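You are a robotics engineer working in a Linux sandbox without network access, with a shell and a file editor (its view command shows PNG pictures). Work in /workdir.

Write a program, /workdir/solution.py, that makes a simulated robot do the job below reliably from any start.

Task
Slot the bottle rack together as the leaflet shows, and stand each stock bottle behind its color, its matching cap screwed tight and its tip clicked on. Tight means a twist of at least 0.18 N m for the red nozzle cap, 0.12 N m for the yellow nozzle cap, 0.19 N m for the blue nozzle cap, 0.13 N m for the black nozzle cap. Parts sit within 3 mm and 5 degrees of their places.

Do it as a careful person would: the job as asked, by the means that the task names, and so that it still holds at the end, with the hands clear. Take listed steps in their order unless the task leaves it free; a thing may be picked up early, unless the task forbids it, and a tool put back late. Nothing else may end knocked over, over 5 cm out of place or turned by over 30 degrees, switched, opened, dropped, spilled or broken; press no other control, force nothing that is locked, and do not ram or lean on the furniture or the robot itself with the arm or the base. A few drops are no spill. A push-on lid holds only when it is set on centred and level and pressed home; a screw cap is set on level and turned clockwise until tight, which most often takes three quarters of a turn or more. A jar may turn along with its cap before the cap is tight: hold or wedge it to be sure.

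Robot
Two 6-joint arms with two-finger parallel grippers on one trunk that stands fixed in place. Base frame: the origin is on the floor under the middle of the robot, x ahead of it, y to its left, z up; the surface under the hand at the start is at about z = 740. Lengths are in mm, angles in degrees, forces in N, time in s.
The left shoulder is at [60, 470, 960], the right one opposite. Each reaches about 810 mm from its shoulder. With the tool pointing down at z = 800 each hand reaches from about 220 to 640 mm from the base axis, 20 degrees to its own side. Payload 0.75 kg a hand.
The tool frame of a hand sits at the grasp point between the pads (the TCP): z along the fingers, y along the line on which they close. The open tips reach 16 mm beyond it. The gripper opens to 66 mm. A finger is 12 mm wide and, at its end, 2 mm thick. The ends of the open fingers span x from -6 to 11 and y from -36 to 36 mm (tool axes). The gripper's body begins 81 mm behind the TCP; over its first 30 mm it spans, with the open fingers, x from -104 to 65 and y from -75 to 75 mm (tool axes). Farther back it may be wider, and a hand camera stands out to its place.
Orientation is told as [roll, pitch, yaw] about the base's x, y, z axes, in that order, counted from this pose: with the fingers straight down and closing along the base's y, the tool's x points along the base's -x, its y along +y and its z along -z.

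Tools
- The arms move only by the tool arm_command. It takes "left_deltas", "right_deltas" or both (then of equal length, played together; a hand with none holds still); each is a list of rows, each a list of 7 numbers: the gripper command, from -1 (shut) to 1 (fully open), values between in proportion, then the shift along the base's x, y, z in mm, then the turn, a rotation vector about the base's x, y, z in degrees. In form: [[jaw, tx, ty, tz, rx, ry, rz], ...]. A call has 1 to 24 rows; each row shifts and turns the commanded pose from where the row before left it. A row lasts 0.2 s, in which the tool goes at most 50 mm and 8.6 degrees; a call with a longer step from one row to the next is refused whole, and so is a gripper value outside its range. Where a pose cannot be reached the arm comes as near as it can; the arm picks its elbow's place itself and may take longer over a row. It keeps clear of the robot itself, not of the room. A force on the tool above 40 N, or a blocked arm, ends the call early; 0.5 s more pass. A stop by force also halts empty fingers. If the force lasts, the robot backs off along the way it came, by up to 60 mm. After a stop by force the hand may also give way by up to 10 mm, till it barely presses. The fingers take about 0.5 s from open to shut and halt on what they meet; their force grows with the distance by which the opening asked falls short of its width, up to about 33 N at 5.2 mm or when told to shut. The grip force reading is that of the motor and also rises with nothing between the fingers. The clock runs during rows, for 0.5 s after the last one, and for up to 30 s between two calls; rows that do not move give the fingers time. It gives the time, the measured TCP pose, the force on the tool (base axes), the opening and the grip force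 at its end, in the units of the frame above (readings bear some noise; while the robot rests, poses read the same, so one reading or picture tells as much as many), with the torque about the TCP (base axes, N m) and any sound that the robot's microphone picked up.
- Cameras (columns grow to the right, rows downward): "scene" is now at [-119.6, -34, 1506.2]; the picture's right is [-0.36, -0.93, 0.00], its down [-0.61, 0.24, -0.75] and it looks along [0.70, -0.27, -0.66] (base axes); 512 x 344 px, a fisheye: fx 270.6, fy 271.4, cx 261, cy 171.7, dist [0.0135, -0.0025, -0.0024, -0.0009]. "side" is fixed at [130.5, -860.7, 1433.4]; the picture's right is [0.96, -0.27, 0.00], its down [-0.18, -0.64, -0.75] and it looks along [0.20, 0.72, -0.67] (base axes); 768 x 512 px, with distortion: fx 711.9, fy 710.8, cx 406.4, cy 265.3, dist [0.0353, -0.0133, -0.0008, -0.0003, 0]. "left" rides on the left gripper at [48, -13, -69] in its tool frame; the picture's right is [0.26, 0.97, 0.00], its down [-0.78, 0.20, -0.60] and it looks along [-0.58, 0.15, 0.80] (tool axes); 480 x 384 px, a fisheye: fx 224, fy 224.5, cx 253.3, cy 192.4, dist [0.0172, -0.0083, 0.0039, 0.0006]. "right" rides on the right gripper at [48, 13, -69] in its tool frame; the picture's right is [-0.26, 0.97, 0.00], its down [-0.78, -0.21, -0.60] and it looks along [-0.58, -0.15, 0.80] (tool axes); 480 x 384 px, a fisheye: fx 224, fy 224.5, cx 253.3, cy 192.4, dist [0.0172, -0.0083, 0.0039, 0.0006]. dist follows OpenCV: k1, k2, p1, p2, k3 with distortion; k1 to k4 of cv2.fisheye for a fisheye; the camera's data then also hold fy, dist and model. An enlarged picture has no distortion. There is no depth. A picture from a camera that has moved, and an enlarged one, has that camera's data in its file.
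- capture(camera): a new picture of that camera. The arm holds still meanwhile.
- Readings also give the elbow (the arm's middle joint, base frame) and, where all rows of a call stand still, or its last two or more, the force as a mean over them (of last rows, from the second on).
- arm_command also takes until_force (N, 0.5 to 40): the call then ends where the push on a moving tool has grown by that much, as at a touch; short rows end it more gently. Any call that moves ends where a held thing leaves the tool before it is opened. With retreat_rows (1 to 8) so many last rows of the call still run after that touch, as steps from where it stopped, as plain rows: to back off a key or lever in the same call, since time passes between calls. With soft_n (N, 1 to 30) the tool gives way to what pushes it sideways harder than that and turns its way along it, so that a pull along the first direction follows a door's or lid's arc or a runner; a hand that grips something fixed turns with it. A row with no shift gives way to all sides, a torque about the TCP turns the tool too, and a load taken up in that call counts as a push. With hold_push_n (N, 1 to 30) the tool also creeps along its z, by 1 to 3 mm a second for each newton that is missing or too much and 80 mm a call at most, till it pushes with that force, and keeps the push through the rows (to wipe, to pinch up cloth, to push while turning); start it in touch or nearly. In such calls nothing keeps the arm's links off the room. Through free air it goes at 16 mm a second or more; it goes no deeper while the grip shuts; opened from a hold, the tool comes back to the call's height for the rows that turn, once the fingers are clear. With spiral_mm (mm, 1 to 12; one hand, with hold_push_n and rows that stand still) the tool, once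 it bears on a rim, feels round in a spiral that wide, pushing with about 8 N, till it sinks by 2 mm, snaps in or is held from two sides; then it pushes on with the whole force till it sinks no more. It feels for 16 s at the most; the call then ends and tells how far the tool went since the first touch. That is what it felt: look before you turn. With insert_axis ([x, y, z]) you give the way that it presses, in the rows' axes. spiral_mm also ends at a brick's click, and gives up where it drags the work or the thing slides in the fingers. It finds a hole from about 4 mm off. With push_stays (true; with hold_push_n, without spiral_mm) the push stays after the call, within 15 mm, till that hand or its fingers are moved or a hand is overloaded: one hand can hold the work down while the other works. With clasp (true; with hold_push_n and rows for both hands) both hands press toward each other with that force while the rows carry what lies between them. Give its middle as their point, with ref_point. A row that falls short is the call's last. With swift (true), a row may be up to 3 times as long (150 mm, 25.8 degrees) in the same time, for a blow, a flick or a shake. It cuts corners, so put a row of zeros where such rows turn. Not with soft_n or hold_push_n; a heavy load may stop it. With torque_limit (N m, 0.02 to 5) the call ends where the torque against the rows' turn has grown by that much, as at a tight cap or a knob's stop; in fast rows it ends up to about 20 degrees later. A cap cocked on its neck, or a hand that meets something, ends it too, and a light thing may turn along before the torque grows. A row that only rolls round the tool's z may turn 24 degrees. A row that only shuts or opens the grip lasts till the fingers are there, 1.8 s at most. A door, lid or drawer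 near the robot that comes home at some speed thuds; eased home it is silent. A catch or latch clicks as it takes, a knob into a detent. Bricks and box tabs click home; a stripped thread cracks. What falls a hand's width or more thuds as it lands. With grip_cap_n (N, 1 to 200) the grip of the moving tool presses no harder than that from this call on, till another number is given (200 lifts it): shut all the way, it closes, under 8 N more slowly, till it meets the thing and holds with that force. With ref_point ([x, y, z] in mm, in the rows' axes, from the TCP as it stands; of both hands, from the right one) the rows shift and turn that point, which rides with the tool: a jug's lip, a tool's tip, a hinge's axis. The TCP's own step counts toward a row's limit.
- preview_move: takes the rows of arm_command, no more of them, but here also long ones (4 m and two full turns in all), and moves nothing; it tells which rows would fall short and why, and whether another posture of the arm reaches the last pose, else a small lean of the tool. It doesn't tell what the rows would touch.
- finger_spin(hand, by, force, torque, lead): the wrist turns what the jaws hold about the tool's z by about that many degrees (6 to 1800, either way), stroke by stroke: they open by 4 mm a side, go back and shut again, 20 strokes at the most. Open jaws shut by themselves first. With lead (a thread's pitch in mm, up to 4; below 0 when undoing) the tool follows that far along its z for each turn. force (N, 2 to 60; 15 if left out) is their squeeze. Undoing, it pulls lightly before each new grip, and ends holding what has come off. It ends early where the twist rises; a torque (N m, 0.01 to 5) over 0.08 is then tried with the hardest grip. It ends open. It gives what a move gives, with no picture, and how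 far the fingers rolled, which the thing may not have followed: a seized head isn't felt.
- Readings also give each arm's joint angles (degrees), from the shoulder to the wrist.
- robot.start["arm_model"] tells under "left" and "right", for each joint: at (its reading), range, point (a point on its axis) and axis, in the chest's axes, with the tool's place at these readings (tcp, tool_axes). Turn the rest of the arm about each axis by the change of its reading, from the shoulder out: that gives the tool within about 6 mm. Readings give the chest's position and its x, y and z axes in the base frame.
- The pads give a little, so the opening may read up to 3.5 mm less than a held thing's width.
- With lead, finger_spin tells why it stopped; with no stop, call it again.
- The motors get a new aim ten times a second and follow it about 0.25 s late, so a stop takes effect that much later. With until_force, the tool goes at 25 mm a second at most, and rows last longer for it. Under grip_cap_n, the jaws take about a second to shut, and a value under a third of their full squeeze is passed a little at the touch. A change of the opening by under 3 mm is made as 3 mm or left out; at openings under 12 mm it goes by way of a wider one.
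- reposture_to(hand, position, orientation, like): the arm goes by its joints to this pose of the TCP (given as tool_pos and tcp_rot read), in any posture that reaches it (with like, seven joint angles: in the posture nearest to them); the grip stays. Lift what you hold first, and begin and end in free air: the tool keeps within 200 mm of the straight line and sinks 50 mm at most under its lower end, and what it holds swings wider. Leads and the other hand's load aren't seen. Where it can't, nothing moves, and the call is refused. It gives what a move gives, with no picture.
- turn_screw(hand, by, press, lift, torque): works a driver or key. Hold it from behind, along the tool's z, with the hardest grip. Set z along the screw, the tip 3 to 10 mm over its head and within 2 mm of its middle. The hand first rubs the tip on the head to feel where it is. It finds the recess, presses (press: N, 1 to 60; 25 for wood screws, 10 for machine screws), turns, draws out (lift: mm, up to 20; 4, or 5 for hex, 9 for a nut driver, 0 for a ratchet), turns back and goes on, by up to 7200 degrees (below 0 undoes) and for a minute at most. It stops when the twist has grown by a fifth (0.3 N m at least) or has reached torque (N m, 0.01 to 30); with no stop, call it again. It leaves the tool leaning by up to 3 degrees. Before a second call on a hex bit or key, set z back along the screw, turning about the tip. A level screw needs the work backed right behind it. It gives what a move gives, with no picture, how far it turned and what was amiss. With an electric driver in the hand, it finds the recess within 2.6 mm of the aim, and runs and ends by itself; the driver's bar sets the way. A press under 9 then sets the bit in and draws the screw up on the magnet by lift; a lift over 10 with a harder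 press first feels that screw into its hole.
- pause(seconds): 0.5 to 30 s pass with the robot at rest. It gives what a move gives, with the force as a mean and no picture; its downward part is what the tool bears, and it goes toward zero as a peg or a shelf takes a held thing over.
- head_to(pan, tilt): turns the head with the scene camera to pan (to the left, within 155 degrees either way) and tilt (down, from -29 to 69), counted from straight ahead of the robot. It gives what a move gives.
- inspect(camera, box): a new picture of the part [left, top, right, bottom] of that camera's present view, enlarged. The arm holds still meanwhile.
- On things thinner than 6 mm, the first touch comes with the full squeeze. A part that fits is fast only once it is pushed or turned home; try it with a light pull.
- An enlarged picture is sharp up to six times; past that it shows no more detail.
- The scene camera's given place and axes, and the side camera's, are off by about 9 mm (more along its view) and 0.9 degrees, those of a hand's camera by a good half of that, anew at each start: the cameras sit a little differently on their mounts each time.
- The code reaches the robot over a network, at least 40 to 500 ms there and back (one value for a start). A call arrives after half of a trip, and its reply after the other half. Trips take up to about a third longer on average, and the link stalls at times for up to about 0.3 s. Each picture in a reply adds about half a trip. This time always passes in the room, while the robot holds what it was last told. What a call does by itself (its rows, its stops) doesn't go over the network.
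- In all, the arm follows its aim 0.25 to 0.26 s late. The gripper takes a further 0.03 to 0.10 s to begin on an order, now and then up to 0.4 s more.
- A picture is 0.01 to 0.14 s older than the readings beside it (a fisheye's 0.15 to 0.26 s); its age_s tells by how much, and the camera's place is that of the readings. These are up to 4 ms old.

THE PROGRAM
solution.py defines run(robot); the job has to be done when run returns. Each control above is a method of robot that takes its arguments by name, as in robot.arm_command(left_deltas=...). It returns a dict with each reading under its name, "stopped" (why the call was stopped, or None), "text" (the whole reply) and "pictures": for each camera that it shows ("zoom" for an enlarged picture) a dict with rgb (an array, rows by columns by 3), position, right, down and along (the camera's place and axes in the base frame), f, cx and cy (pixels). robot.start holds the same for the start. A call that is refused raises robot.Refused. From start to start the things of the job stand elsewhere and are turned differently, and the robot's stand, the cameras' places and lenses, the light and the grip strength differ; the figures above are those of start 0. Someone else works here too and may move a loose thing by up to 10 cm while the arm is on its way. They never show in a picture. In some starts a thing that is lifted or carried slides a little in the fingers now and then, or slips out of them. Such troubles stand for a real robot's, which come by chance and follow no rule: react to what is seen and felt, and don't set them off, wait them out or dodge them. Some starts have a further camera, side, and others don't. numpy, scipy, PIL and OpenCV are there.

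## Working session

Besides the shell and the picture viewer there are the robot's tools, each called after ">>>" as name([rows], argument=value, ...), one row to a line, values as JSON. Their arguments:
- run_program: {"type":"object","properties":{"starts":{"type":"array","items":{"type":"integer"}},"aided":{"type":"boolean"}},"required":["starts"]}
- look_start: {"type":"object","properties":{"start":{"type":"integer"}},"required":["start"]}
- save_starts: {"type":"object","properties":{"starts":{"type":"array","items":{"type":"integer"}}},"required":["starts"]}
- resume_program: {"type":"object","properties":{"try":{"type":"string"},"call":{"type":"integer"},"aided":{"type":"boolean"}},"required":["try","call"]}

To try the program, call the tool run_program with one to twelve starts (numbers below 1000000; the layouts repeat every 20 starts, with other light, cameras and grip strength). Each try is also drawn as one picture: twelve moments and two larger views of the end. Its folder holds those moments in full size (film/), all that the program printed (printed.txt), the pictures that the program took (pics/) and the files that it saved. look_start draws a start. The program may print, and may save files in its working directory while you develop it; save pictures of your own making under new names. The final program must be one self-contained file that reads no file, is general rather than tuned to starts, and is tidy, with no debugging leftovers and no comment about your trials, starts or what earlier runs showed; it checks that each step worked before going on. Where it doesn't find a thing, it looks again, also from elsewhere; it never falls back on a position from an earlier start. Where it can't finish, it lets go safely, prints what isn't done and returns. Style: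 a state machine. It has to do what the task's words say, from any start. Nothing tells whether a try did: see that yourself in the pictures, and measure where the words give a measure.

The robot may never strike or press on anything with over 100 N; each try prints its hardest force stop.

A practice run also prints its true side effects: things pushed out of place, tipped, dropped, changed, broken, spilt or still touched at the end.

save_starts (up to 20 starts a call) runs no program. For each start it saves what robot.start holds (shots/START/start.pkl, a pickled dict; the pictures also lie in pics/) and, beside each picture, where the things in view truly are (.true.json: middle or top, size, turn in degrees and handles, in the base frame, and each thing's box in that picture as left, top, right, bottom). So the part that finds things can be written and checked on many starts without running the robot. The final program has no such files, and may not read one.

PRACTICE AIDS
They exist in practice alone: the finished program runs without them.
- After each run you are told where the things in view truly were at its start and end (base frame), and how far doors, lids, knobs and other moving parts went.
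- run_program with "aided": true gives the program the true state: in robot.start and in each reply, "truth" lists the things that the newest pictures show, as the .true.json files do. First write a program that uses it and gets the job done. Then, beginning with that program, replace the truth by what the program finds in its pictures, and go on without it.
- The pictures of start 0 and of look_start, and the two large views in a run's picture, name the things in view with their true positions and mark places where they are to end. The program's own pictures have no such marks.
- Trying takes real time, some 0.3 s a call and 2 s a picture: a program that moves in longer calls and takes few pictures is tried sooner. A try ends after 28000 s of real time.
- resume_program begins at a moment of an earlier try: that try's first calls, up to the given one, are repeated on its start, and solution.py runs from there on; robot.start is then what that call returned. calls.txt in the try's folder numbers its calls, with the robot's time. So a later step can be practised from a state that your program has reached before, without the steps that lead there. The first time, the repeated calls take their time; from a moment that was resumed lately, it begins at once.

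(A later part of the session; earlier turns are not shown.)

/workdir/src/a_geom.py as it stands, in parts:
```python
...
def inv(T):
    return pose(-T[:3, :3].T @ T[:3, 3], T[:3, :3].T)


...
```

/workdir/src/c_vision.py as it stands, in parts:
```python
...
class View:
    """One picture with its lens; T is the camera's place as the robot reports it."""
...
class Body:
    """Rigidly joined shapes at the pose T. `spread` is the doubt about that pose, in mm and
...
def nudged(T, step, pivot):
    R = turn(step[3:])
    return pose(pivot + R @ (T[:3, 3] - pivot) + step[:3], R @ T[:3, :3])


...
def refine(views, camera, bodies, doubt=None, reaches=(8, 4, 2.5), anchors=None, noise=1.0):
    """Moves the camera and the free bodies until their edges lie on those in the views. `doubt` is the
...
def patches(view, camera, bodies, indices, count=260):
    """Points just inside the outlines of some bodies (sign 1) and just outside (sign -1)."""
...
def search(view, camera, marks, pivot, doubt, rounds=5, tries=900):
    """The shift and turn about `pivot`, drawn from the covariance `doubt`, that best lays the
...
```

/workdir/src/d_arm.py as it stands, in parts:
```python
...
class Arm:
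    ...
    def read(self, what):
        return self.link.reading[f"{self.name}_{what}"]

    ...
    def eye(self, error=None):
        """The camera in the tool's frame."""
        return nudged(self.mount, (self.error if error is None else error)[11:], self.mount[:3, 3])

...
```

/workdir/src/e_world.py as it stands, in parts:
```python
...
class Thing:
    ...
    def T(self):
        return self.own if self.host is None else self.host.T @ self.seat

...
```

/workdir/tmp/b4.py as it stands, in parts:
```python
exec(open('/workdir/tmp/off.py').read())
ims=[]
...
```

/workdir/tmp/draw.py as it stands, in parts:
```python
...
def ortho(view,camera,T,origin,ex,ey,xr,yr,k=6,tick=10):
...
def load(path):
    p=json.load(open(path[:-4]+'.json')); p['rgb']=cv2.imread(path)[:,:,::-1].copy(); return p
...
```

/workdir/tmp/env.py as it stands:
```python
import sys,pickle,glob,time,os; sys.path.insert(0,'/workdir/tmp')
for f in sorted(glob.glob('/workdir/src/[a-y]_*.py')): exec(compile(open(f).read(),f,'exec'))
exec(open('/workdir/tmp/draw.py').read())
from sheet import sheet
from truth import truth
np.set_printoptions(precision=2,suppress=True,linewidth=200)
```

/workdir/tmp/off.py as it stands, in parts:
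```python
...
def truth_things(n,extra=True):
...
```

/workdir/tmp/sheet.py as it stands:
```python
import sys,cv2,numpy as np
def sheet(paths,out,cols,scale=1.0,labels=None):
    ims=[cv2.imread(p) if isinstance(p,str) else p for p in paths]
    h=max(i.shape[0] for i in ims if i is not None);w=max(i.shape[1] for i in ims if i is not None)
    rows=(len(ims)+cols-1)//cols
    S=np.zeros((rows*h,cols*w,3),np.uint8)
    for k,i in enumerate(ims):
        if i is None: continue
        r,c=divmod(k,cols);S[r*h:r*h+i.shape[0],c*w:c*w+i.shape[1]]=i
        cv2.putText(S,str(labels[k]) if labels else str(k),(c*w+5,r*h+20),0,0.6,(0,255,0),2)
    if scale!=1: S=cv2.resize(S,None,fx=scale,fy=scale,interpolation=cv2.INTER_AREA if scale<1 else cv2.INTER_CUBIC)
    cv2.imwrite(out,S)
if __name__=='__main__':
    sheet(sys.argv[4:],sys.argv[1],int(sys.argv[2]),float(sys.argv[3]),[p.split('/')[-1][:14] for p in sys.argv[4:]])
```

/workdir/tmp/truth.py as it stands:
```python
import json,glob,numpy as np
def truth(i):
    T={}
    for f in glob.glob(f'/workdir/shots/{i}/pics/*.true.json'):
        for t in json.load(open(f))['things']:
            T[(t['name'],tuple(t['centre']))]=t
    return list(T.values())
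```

>>> run_program(starts=[102,103,105,108,110,112,114,117,119,100], aided=true)

```text
start 102: the program ran to its end; ended at 13 s after 10 calls; force stops 0; side effects: none; picture: runs/016_start102/film.png
truly, at the start (base frame, mm): bottle rack base middle [442.0, 158.0, 771.0], turned -20.0 degrees; labeled front rail middle [498.0, 564.0, 773.0], turned 5.0 degrees; slotted divider middle [429.0, 488.0, 774.0], turned -85.0 degrees; slotted divider middle [434.0, 433.0, 774.0], turned -85.0 degrees; slotted divider middle [439.0, 378.0, 774.0], turned -85.0 degrees; slotted divider middle [581.0, 476.0, 774.0], turned -85.0 degrees; slotted divider middle [586.0, 421.0, 774.0], turned -85.0 degrees; red stock bottle middle [599.0, -124.0, 801.0], turned -84.0 degrees; yellow stock bottle middle [514.0, -133.0, 801.0], turned -84.0 degrees; blue stock bottle middle [610.0, -223.0, 801.0], turned -84.0 degrees; black stock bottle middle [525.0, -232.0, 801.0], turned -84.0 degrees; red nozzle cap middle [422.0, -163.0, 765.0], turned -84.0 degrees; red nozzle tip middle [353.0, -306.0, 754.0], turned -78.0 degrees; yellow nozzle cap middle [435.0, -283.0, 765.0], turned -84.0 degrees; yellow nozzle tip middle [349.0, -232.0, 757.0], turned -84.0 degrees; blue nozzle cap middle [416.0, -104.0, 765.0], turned -84.0 degrees
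truly, at the end (base frame, mm): bottle rack base middle [442.0, 158.0, 771.0], turned -20.0 degrees; labeled front rail middle [498.0, 564.0, 773.0], turned 5.0 degrees; slotted divider middle [429.0, 488.0, 774.0], turned -85.0 degrees; slotted divider middle [434.0, 433.0, 774.0], turned -85.0 degrees; slotted divider middle [439.0, 378.0, 774.0], turned -85.0 degrees; slotted divider middle [581.0, 476.0, 774.0], turned -85.0 degrees; slotted divider middle [586.0, 421.0, 774.0], turned -85.0 degrees; red stock bottle middle [599.0, -124.0, 801.0], turned -84.0 degrees; yellow stock bottle middle [514.0, -133.0, 801.0], turned -84.0 degrees; blue stock bottle middle [610.0, -223.0, 801.0], turned -84.0 degrees; black stock bottle middle [525.0, -232.0, 801.0], turned -84.0 degrees; red nozzle cap middle [422.0, -163.0, 765.0], turned -84.0 degrees; red nozzle tip middle [353.0, -306.0, 754.0], turned -78.0 degrees; yellow nozzle cap middle [435.0, -283.0, 765.0], turned -84.0 degrees; yellow nozzle tip middle [349.0, -232.0, 757.0], turned -84.0 degrees; blue nozzle cap middle [416.0, -104.0, 765.0], turned -84.0 degrees

start 103: the program ran to its end; ended at 11 s after 10 calls; force stops 0; side effects: none; picture: runs/016_start103/film.png
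truly, at the start (base frame, mm): bottle rack base middle [333.0, 15.0, 771.0], turned -142.0 degrees; labeled front rail middle [381.0, 473.0, 773.0], turned -5.0 degrees; slotted divider middle [300.0, 410.0, 774.0], turned -95.0 degrees; slotted divider middle [295.0, 355.0, 774.0], turned -95.0 degrees; slotted divider middle [290.0, 300.0, 774.0], turned -95.0 degrees; slotted divider middle [447.0, 371.0, 774.0], turned -95.0 degrees; slotted divider middle [442.0, 316.0, 774.0], turned -95.0 degrees; red stock bottle middle [515.0, -280.0, 801.0], turned -95.0 degrees; yellow stock bottle middle [431.0, -272.0, 801.0], turned -95.0 degrees; blue stock bottle middle [506.0, -380.0, 801.0], turned -95.0 degrees; black stock bottle middle [421.0, -372.0, 801.0], turned -95.0 degrees; red nozzle cap middle [334.0, -283.0, 765.0], turned -95.0 degrees; red nozzle tip middle [242.0, -408.0, 754.0], turned -166.0 degrees; yellow nozzle cap middle [323.0, -403.0, 765.0], turned -95.0 degrees; yellow nozzle tip middle [249.0, -335.0, 757.0], turned -95.0 degrees; blue nozzle cap middle [340.0, -223.0, 765.0], turned -95.0 degrees
truly, at the end (base frame, mm): bottle rack base middle [333.0, 15.0, 771.0], turned -142.0 degrees; labeled front rail middle [381.0, 473.0, 773.0], turned -5.0 degrees; slotted divider middle [300.0, 410.0, 774.0], turned -95.0 degrees; slotted divider middle [295.0, 355.0, 774.0], turned -95.0 degrees; slotted divider middle [290.0, 300.0, 774.0], turned -95.0 degrees; slotted divider middle [447.0, 371.0, 774.0], turned -95.0 degrees; slotted divider middle [442.0, 316.0, 774.0], turned -95.0 degrees; red stock bottle middle [515.0, -280.0, 801.0], turned -95.0 degrees; yellow stock bottle middle [431.0, -272.0, 801.0], turned -95.0 degrees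; blue stock bottle middle [506.0, -380.0, 801.0], turned -95.0 degrees; black stock bottle middle [421.0, -372.0, 801.0], turned -95.0 degrees; red nozzle cap middle [334.0, -283.0, 765.0], turned -95.0 degrees; red nozzle tip middle [242.0, -408.0, 754.0], turned -166.0 degrees; yellow nozzle cap middle [323.0, -403.0, 765.0], turned -95.0 degrees; yellow nozzle tip middle [249.0, -335.0, 757.0], turned -95.0 degrees; blue nozzle cap middle [340.0, -223.0, 765.0], turned -95.0 degrees

start 105: the program ran to its end; ended at 14 s after 10 calls; force stops 0; side effects: none; picture: runs/016_start105/film.png
truly, at the start (base frame, mm): bottle rack base middle [472.0, 172.0, 771.0], turned 50.0 degrees; labeled front rail middle [487.0, 568.0, 773.0], turned 2.0 degrees; slotted divider middle [414.0, 495.0, 774.0], turned -88.0 degrees; slotted divider middle [416.0, 440.0, 774.0], turned -88.0 degrees; slotted divider middle [418.0, 386.0, 774.0], turned -88.0 degrees; slotted divider middle [565.0, 475.0, 774.0], turned -88.0 degrees; slotted divider middle [567.0, 421.0, 774.0], turned -88.0 degrees; red stock bottle middle [619.0, -123.0, 801.0], turned -11.0 degrees; yellow stock bottle middle [520.0, -109.0, 801.0], turned -92.0 degrees; blue stock bottle middle [602.0, -211.0, 801.0], turned -92.0 degrees; black stock bottle middle [517.0, -208.0, 801.0], turned -92.0 degrees; red nozzle cap middle [425.0, -125.0, 765.0], turned -92.0 degrees; red nozzle tip middle [341.0, -242.0, 757.0], turned -92.0 degrees; yellow nozzle cap middle [421.0, -245.0, 765.0], turned -92.0 degrees; yellow nozzle tip middle [323.0, -193.0, 754.0], turned 80.0 degrees; blue nozzle cap middle [427.0, -65.0, 765.0], turned -92.0 degrees
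truly, at the end (base frame, mm): bottle rack base middle [472.0, 172.0, 771.0], turned 50.0 degrees; labeled front rail middle [487.0, 568.0, 773.0], turned 2.0 degrees; slotted divider middle [414.0, 495.0, 774.0], turned -88.0 degrees; slotted divider middle [416.0, 440.0, 774.0], turned -88.0 degrees; slotted divider middle [418.0, 386.0, 774.0], turned -88.0 degrees; slotted divider middle [565.0, 475.0, 774.0], turned -88.0 degrees; slotted divider middle [567.0, 421.0, 774.0], turned -88.0 degrees; red stock bottle middle [619.0, -123.0, 801.0], turned -11.0 degrees; yellow stock bottle middle [520.0, -109.0, 801.0], turned -92.0 degrees; blue stock bottle middle [602.0, -211.0, 801.0], turned -92.0 degrees; black stock bottle middle [517.0, -208.0, 801.0], turned -92.0 degrees; red nozzle cap middle [425.0, -125.0, 765.0], turned -92.0 degrees; red nozzle tip middle [341.0, -242.0, 757.0], turned -92.0 degrees; yellow nozzle cap middle [421.0, -245.0, 765.0], turned -92.0 degrees; yellow nozzle tip middle [323.0, -193.0, 754.0], turned 80.0 degrees; blue nozzle cap middle [427.0, -65.0, 765.0], turned -92.0 degrees

start 108: the program ran to its end; ended at 14 s after 10 calls; force stops 0; side effects: none; picture: runs/016_start108/film.png
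truly, at the start (base frame, mm): bottle rack base middle [518.0, 30.0, 771.0], turned -115.0 degrees; labeled front rail middle [468.0, 425.0, 773.0], turned 5.0 degrees; slotted divider middle [400.0, 348.0, 774.0], turned -85.0 degrees; slotted divider middle [405.0, 294.0, 774.0], turned -85.0 degrees; slotted divider middle [410.0, 239.0, 774.0], turned -85.0 degrees; slotted divider middle [551.0, 338.0, 774.0], turned -85.0 degrees; slotted divider middle [556.0, 283.0, 774.0], turned -85.0 degrees; red stock bottle middle [609.0, -252.0, 801.0], turned -84.0 degrees; yellow stock bottle middle [525.0, -260.0, 801.0], turned -84.0 degrees; blue stock bottle middle [619.0, -351.0, 801.0], turned -84.0 degrees; black stock bottle middle [524.0, -341.0, 801.0], turned -160.0 degrees; red nozzle cap middle [432.0, -289.0, 765.0], turned -84.0 degrees; red nozzle tip middle [364.0, -416.0, 757.0], turned -84.0 degrees; yellow nozzle cap middle [444.0, -408.0, 765.0], turned -84.0 degrees; yellow nozzle tip middle [358.0, -357.0, 757.0], turned -84.0 degrees; blue nozzle cap middle [440.0, -211.0, 765.0], turned 101.0 degrees
truly, at the end (base frame, mm): bottle rack base middle [518.0, 30.0, 771.0], turned -115.0 degrees; labeled front rail middle [468.0, 425.0, 773.0], turned 5.0 degrees; slotted divider middle [400.0, 348.0, 774.0], turned -85.0 degrees; slotted divider middle [405.0, 294.0, 774.0], turned -85.0 degrees; slotted divider middle [410.0, 239.0, 774.0], turned -85.0 degrees; slotted divider middle [551.0, 338.0, 774.0], turned -85.0 degrees; slotted divider middle [556.0, 283.0, 774.0], turned -85.0 degrees; red stock bottle middle [609.0, -252.0, 801.0], turned -84.0 degrees; yellow stock bottle middle [525.0, -260.0, 801.0], turned -84.0 degrees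; blue stock bottle middle [619.0, -351.0, 801.0], turned -84.0 degrees; black stock bottle middle [524.0, -341.0, 801.0], turned -160.0 degrees; red nozzle cap middle [432.0, -289.0, 765.0], turned -84.0 degrees; red nozzle tip middle [364.0, -416.0, 757.0], turned -84.0 degrees; yellow nozzle cap middle [444.0, -408.0, 765.0], turned -84.0 degrees; yellow nozzle tip middle [358.0, -357.0, 757.0], turned -84.0 degrees; blue nozzle cap middle [440.0, -211.0, 765.0], turned 101.0 degrees

start 110: the program ran to its end; ended at 14 s after 10 calls; force stops 0; side effects: none; picture: runs/016_start110/film.png
truly, at the start (base frame, mm): bottle rack base middle [439.0, 71.0, 771.0], turned 65.0 degrees; labeled front rail middle [431.0, 537.0, 773.0], turned 4.0 degrees; slotted divider middle [360.0, 462.0, 774.0], turned -86.0 degrees; slotted divider middle [364.0, 407.0, 774.0], turned -86.0 degrees; slotted divider middle [368.0, 352.0, 774.0], turned -86.0 degrees; slotted divider middle [512.0, 447.0, 774.0], turned -86.0 degrees; slotted divider middle [515.0, 392.0, 774.0], turned -86.0 degrees; red stock bottle middle [562.0, -184.0, 801.0], turned -84.0 degrees; yellow stock bottle middle [461.0, -202.0, 801.0], turned -58.0 degrees; blue stock bottle middle [571.0, -284.0, 801.0], turned -84.0 degrees; black stock bottle middle [487.0, -292.0, 801.0], turned -84.0 degrees; red nozzle cap middle [385.0, -222.0, 765.0], turned -84.0 degrees; red nozzle tip middle [317.0, -366.0, 754.0], turned -93.0 degrees; yellow nozzle cap middle [396.0, -341.0, 765.0], turned -84.0 degrees; yellow nozzle tip middle [318.0, -272.0, 754.0], turned 119.0 degrees; blue nozzle cap middle [362.0, -154.0, 765.0], turned -28.0 degrees
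truly, at the end (base frame, mm): bottle rack base middle [439.0, 71.0, 771.0], turned 65.0 degrees; labeled front rail middle [431.0, 537.0, 773.0], turned 4.0 degrees; slotted divider middle [360.0, 462.0, 774.0], turned -86.0 degrees; slotted divider middle [364.0, 407.0, 774.0], turned -86.0 degrees; slotted divider middle [368.0, 352.0, 774.0], turned -86.0 degrees; slotted divider middle [512.0, 447.0, 774.0], turned -86.0 degrees; slotted divider middle [515.0, 392.0, 774.0], turned -86.0 degrees; red stock bottle middle [562.0, -184.0, 801.0], turned -84.0 degrees; yellow stock bottle middle [461.0, -202.0, 801.0], turned -58.0 degrees; blue stock bottle middle [571.0, -284.0, 801.0], turned -84.0 degrees; black stock bottle middle [487.0, -292.0, 801.0], turned -84.0 degrees; red nozzle cap middle [385.0, -222.0, 765.0], turned -84.0 degrees; red nozzle tip middle [317.0, -366.0, 754.0], turned -93.0 degrees; yellow nozzle cap middle [396.0, -341.0, 765.0], turned -84.0 degrees; yellow nozzle tip middle [318.0, -272.0, 754.0], turned 119.0 degrees; blue nozzle cap middle [362.0, -154.0, 765.0], turned -28.0 degrees

start 112: the program ran to its end; ended at 14 s after 10 calls; force stops 0; side effects: none; picture: runs/016_start112/film.png
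truly, at the start (base frame, mm): bottle rack base middle [456.0, 68.0, 771.0], turned -118.0 degrees; labeled front rail middle [437.0, 495.0, 773.0], turned 0.0 degrees; slotted divider middle [362.0, 425.0, 774.0], turned -90.0 degrees; slotted divider middle [362.0, 370.0, 774.0], turned -90.0 degrees; slotted divider middle [362.0, 315.0, 774.0], turned -90.0 degrees; slotted divider middle [512.0, 401.0, 774.0], turned -90.0 degrees; slotted divider middle [512.0, 346.0, 774.0], turned -90.0 degrees; red stock bottle middle [546.0, -178.0, 801.0], turned -90.0 degrees; yellow stock bottle middle [461.0, -178.0, 801.0], turned -90.0 degrees; blue stock bottle middle [547.0, -278.0, 801.0], turned -90.0 degrees; black stock bottle middle [443.0, -282.0, 801.0], turned 95.0 degrees; red nozzle cap middle [366.0, -198.0, 765.0], turned -90.0 degrees; red nozzle tip middle [287.0, -319.0, 757.0], turned -90.0 degrees; yellow nozzle cap middle [367.0, -318.0, 765.0], turned -90.0 degrees; yellow nozzle tip middle [286.0, -259.0, 757.0], turned -90.0 degrees; blue nozzle cap middle [375.0, -125.0, 765.0], turned -121.0 degrees
truly, at the end (base frame, mm): bottle rack base middle [456.0, 68.0, 771.0], turned -118.0 degrees; labeled front rail middle [437.0, 495.0, 773.0], turned 0.0 degrees; slotted divider middle [362.0, 425.0, 774.0], turned -90.0 degrees; slotted divider middle [362.0, 370.0, 774.0], turned -90.0 degrees; slotted divider middle [362.0, 315.0, 774.0], turned -90.0 degrees; slotted divider middle [512.0, 401.0, 774.0], turned -90.0 degrees; slotted divider middle [512.0, 346.0, 774.0], turned -90.0 degrees; red stock bottle middle [546.0, -178.0, 801.0], turned -90.0 degrees; yellow stock bottle middle [461.0, -178.0, 801.0], turned -90.0 degrees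; blue stock bottle middle [547.0, -278.0, 801.0], turned -90.0 degrees; black stock bottle middle [443.0, -282.0, 801.0], turned 95.0 degrees; red nozzle cap middle [366.0, -198.0, 765.0], turned -90.0 degrees; red nozzle tip middle [287.0, -319.0, 757.0], turned -90.0 degrees; yellow nozzle cap middle [367.0, -318.0, 765.0], turned -90.0 degrees; yellow nozzle tip middle [286.0, -259.0, 757.0], turned -90.0 degrees; blue nozzle cap middle [375.0, -125.0, 765.0], turned -121.0 degrees

start 114: the program ran to its end; ended at 14 s after 10 calls; force stops 0; side effects: none; picture: runs/016_start114/film.png
truly, at the start (base frame, mm): bottle rack base middle [371.0, 277.0, 771.0], turned 3.0 degrees; labeled front rail middle [412.0, 617.0, 773.0], turned -7.0 degrees; slotted divider middle [329.0, 557.0, 774.0], turned -97.0 degrees; slotted divider middle [322.0, 503.0, 774.0], turned -97.0 degrees; slotted divider middle [315.0, 448.0, 774.0], turned -97.0 degrees; slotted divider middle [474.0, 513.0, 774.0], turned -97.0 degrees; slotted divider middle [467.0, 459.0, 774.0], turned -97.0 degrees; red stock bottle middle [507.0, -96.0, 801.0], turned -85.0 degrees; yellow stock bottle middle [422.0, -103.0, 801.0], turned -85.0 degrees; blue stock bottle middle [508.0, -190.0, 801.0], turned 143.0 degrees; black stock bottle middle [431.0, -203.0, 801.0], turned -85.0 degrees; red nozzle cap middle [329.0, -132.0, 765.0], turned -85.0 degrees; red nozzle tip middle [260.0, -258.0, 757.0], turned -85.0 degrees; yellow nozzle cap middle [340.0, -251.0, 765.0], turned -85.0 degrees; yellow nozzle tip middle [255.0, -198.0, 757.0], turned -85.0 degrees; blue nozzle cap middle [324.0, -72.0, 765.0], turned -85.0 degrees
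truly, at the end (base frame, mm): bottle rack base middle [371.0, 277.0, 771.0], turned 3.0 degrees; labeled front rail middle [412.0, 617.0, 773.0], turned -7.0 degrees; slotted divider middle [329.0, 557.0, 774.0], turned -97.0 degrees; slotted divider middle [322.0, 503.0, 774.0], turned -97.0 degrees; slotted divider middle [315.0, 448.0, 774.0], turned -97.0 degrees; slotted divider middle [474.0, 513.0, 774.0], turned -97.0 degrees; slotted divider middle [467.0, 459.0, 774.0], turned -97.0 degrees; red stock bottle middle [507.0, -96.0, 801.0], turned -85.0 degrees; yellow stock bottle middle [422.0, -103.0, 801.0], turned -85.0 degrees; blue stock bottle middle [508.0, -190.0, 801.0], turned 143.0 degrees; black stock bottle middle [431.0, -203.0, 801.0], turned -85.0 degrees; red nozzle cap middle [329.0, -132.0, 765.0], turned -85.0 degrees; red nozzle tip middle [260.0, -258.0, 757.0], turned -85.0 degrees; yellow nozzle cap middle [340.0, -251.0, 765.0], turned -85.0 degrees; yellow nozzle tip middle [255.0, -198.0, 757.0], turned -85.0 degrees; blue nozzle cap middle [324.0, -72.0, 765.0], turned -85.0 degrees

start 117: the program ran to its end; ended at 13 s after 10 calls; force stops 0; side effects: none; picture: runs/016_start117/film.png
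truly, at the start (base frame, mm): bottle rack base middle [450.0, 40.0, 771.0], turned 83.0 degrees; labeled front rail middle [491.0, 428.0, 773.0], turned 1.0 degrees; slotted divider middle [418.0, 356.0, 774.0], turned -89.0 degrees; slotted divider middle [419.0, 301.0, 774.0], turned -89.0 degrees; slotted divider middle [420.0, 246.0, 774.0], turned -89.0 degrees; slotted divider middle [568.0, 335.0, 774.0], turned -89.0 degrees; slotted divider middle [570.0, 280.0, 774.0], turned -89.0 degrees; red stock bottle middle [613.0, -257.0, 801.0], turned -91.0 degrees; yellow stock bottle middle [528.0, -255.0, 801.0], turned -91.0 degrees; blue stock bottle middle [611.0, -357.0, 801.0], turned -91.0 degrees; black stock bottle middle [526.0, -355.0, 801.0], turned -91.0 degrees; red nozzle cap middle [431.0, -261.0, 765.0], turned 174.0 degrees; red nozzle tip middle [350.0, -391.0, 757.0], turned -91.0 degrees; yellow nozzle cap middle [430.0, -393.0, 765.0], turned -91.0 degrees; yellow nozzle tip middle [351.0, -331.0, 757.0], turned -91.0 degrees; blue nozzle cap middle [434.0, -213.0, 765.0], turned -91.0 degrees
truly, at the end (base frame, mm): bottle rack base middle [450.0, 40.0, 771.0], turned 83.0 degrees; labeled front rail middle [491.0, 428.0, 773.0], turned 1.0 degrees; slotted divider middle [418.0, 356.0, 774.0], turned -89.0 degrees; slotted divider middle [419.0, 301.0, 774.0], turned -89.0 degrees; slotted divider middle [420.0, 246.0, 774.0], turned -89.0 degrees; slotted divider middle [568.0, 335.0, 774.0], turned -89.0 degrees; slotted divider middle [570.0, 280.0, 774.0], turned -89.0 degrees; red stock bottle middle [613.0, -257.0, 801.0], turned -91.0 degrees; yellow stock bottle middle [528.0, -255.0, 801.0], turned -91.0 degrees;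 blue stock bottle middle [611.0, -357.0, 801.0], turned -91.0 degrees; black stock bottle middle [526.0, -355.0, 801.0], turned -91.0 degrees; red nozzle cap middle [431.0, -261.0, 765.0], turned 174.0 degrees; red nozzle tip middle [350.0, -391.0, 757.0], turned -91.0 degrees; yellow nozzle cap middle [430.0, -393.0, 765.0], turned -91.0 degrees; yellow nozzle tip middle [351.0, -331.0, 757.0], turned -91.0 degrees; blue nozzle cap middle [434.0, -213.0, 765.0], turned -91.0 degrees

start 119: the program ran to its end; ended at 12 s after 10 calls; force stops 0; side effects: none; picture: runs/016_start119/film.png
truly, at the start (base frame, mm): bottle rack base middle [478.0, 159.0, 771.0], turned -73.0 degrees; labeled front rail middle [428.0, 566.0, 773.0], turned 5.0 degrees; slotted divider middle [360.0, 489.0, 774.0], turned -85.0 degrees; slotted divider middle [365.0, 434.0, 774.0], turned -85.0 degrees; slotted divider middle [370.0, 379.0, 774.0], turned -85.0 degrees; slotted divider middle [511.0, 478.0, 774.0], turned -85.0 degrees; slotted divider middle [517.0, 423.0, 774.0], turned -85.0 degrees; red stock bottle middle [543.0, -166.0, 801.0], turned -91.0 degrees; yellow stock bottle middle [458.0, -164.0, 801.0], turned -91.0 degrees; blue stock bottle middle [541.0, -266.0, 801.0], turned -91.0 degrees; black stock bottle middle [456.0, -264.0, 801.0], turned -91.0 degrees; red nozzle cap middle [368.0, -165.0, 765.0], turned 59.0 degrees; red nozzle tip middle [281.0, -301.0, 757.0], turned -91.0 degrees; yellow nozzle cap middle [361.0, -302.0, 765.0], turned -91.0 degrees; yellow nozzle tip middle [291.0, -235.0, 754.0], turned 87.0 degrees; blue nozzle cap middle [374.0, -106.0, 765.0], turned 33.0 degrees
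truly, at the end (base frame, mm): bottle rack base middle [478.0, 159.0, 771.0], turned -73.0 degrees; labeled front rail middle [428.0, 566.0, 773.0], turned 5.0 degrees; slotted divider middle [360.0, 489.0, 774.0], turned -85.0 degrees; slotted divider middle [365.0, 434.0, 774.0], turned -85.0 degrees; slotted divider middle [370.0, 379.0, 774.0], turned -85.0 degrees; slotted divider middle [511.0, 478.0, 774.0], turned -85.0 degrees; slotted divider middle [517.0, 423.0, 774.0], turned -85.0 degrees; red stock bottle middle [543.0, -166.0, 801.0], turned -91.0 degrees; yellow stock bottle middle [458.0, -164.0, 801.0], turned -91.0 degrees; blue stock bottle middle [541.0, -266.0, 801.0], turned -91.0 degrees; black stock bottle middle [456.0, -264.0, 801.0], turned -91.0 degrees; red nozzle cap middle [368.0, -165.0, 765.0], turned 59.0 degrees; red nozzle tip middle [281.0, -301.0, 757.0], turned -91.0 degrees; yellow nozzle cap middle [361.0, -302.0, 765.0], turned -91.0 degrees; yellow nozzle tip middle [291.0, -235.0, 754.0], turned 87.0 degrees; blue nozzle cap middle [374.0, -106.0, 765.0], turned 33.0 degrees

start 100: the program ran to its end; ended at 14 s after 10 calls; force stops 0; side effects: none; picture: runs/016_start100/film.png
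truly, at the start (base frame, mm): bottle rack base middle [397.0, -34.0, 771.0], turned -54.0 degrees; labeled front rail middle [409.0, 375.0, 773.0], turned 1.0 degrees; slotted divider middle [336.0, 303.0, 774.0], turned -89.0 degrees; slotted divider middle [337.0, 248.0, 774.0], turned -89.0 degrees; slotted divider middle [338.0, 193.0, 774.0], turned -89.0 degrees; slotted divider middle [486.0, 282.0, 774.0], turned -89.0 degrees; slotted divider middle [488.0, 227.0, 774.0], turned -89.0 degrees; red stock bottle middle [500.0, -289.0, 801.0], turned -85.0 degrees; yellow stock bottle middle [415.0, -297.0, 801.0], turned -85.0 degrees; blue stock bottle middle [509.0, -388.0, 801.0], turned -85.0 degrees; black stock bottle middle [422.0, -387.0, 801.0], turned 175.0 degrees; red nozzle cap middle [322.0, -325.0, 765.0], turned -85.0 degrees; red nozzle tip middle [254.0, -452.0, 757.0], turned -85.0 degrees; yellow nozzle cap middle [333.0, -445.0, 765.0], turned -85.0 degrees; yellow nozzle tip middle [248.0, -392.0, 757.0], turned -85.0 degrees; blue nozzle cap middle [317.0, -265.0, 765.0], turned -85.0 degrees
truly, at the end (base frame, mm): bottle rack base middle [397.0, -34.0, 771.0], turned -54.0 degrees; labeled front rail middle [409.0, 375.0, 773.0], turned 1.0 degrees; slotted divider middle [336.0, 303.0, 774.0], turned -89.0 degrees; slotted divider middle [337.0, 248.0, 774.0], turned -89.0 degrees; slotted divider middle [338.0, 193.0, 774.0], turned -89.0 degrees; slotted divider middle [486.0, 282.0, 774.0], turned -89.0 degrees; slotted divider middle [488.0, 227.0, 774.0], turned -89.0 degrees; red stock bottle middle [500.0, -289.0, 801.0], turned -85.0 degrees; yellow stock bottle middle [415.0, -297.0, 801.0], turned -85.0 degrees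; blue stock bottle middle [509.0, -388.0, 801.0], turned -85.0 degrees; black stock bottle middle [422.0, -387.0, 801.0], turned 175.0 degrees; red nozzle cap middle [322.0, -325.0, 765.0], turned -85.0 degrees; red nozzle tip middle [254.0, -452.0, 757.0], turned -85.0 degrees; yellow nozzle cap middle [333.0, -445.0, 765.0], turned -85.0 degrees; yellow nozzle tip middle [248.0, -392.0, 757.0], turned -85.0 degrees; blue nozzle cap middle [317.0, -265.0, 765.0], turned -85.0 degrees
```

```bash
cd /workdir; python3 -c "
exec(open('tmp/env.py').read())
P=sorted(glob.glob('runs/016_*/pano.pkl')); ims=[pickle.load(open(p,'rb'))['rgb'][:,:,::-1] for p in P]; print(ims[0].shape)
sheet(ims,'tmp/s1.png',2,0.6,[p[9:17] for p in P])"
```

```text
(599, 1635, 3)
```

View /workdir/tmp/s1.png

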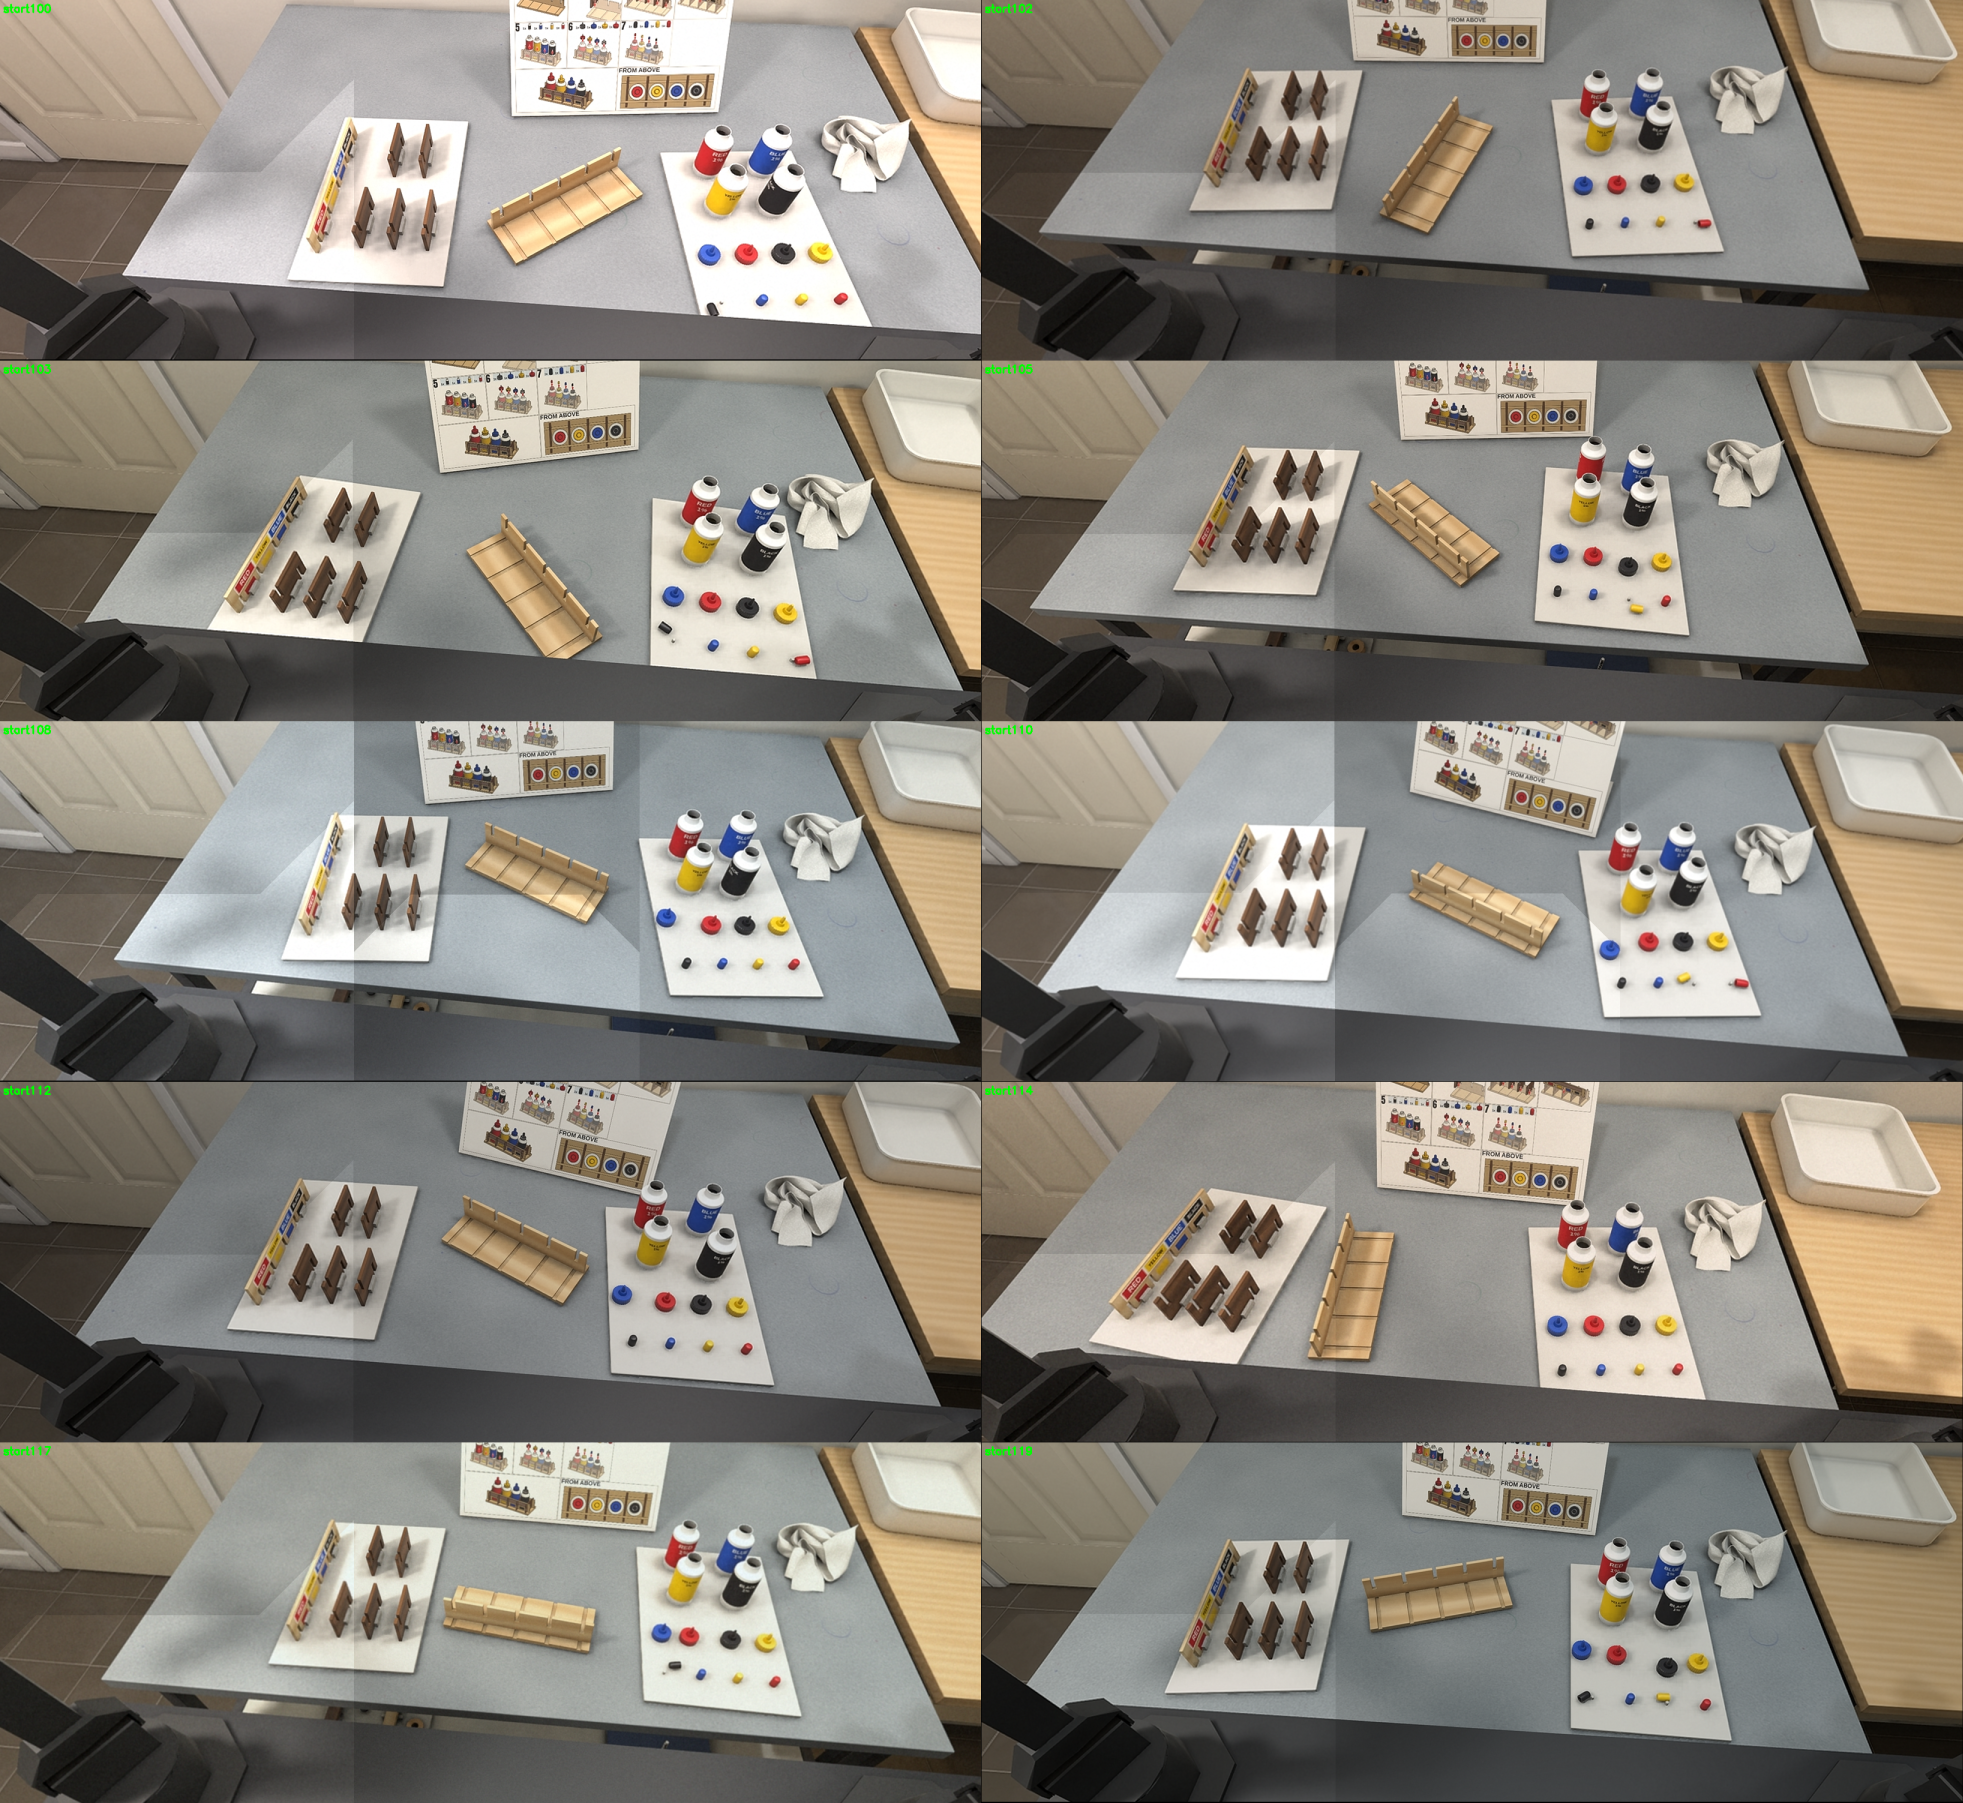

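```bash
cd /workdir; cat > tmp/c1.py <<'E'
exec(open('/workdir/tmp/off.py').read())
def pano(n):
    p=pickle.load(open(f'runs/016_start{n}/pano.pkl','rb')); return View(p,p['cast'])
if __name__=='__main__':
  ims=[]
  for n in (114,105):
    v=pano(n); th=truth_things(n); use=[t for t in th if t.kind in('rail','divider')]
    bs=[Body(t.shape,t.T,[.5,.5,.01,.01,.01,.5]) for t in use]; S=np.diag([9,9,9,.9,.9,.9])**2
    step,a=search(v,v.T,patches(v,v.T,bs,range(len(bs))),v.T[:3,3],S,rounds=8)
    cam,_=refine([v],inv(nudged(np.eye(4),step,v.T[:3,3]))@v.T,bs,S,(8,5,3),[v.T]+[b.T for b in bs])
    k=[t.kind for t in use].index('rail')
    ims.append(ortho(v,cam,bs[k].T,(0,-3,0),(1,0,0),(0,0,1),(-140,140),(-5,58),k=5))
  z=[]
  for p,b in (('runs/015_start13/pics',None),('runs/015_start11/pics',None)):
    print(sorted(os.listdir(p))[8:60:2])
  sheet(ims,'tmp/s1.png',1)
E
python3 tmp/c1.py
```

```text
['005_right.json', '008_right.json', '012_right.json', '015_right.json', '019_right.json', '022_right.json', '024_right.json', '032_right.json', '034_right.json', '040_zoom.json', '044_zoom.json', '053_zoom.json', '062_zoom.json', '070_right.json', '071_zoom.json', '073_right.json', '076_right.json', '082_right.json', '084_right.json', '094_zoom.json', '106_zoom.json', '107_right.json', '109_right.json', '112_right.json', '119_right.json', '121_right.json']
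['005_right.json', '008_right.json', '012_right.json', '014_right.json', '017_right.json', '020_right.json', '022_right.json', '028_right.json', '031_right.json', '036_zoom.json', '040_zoom.json', '048_zoom.json', '056_zoom.json', '064_right.json', '065_zoom.json', '067_right.json', '070_right.json', '077_right.json', '079_right.json', '089_zoom.json', '100_zoom.json', '102_right.json', '104_right.json', '106_right.json', '118_right.json', '120_right.json']
```

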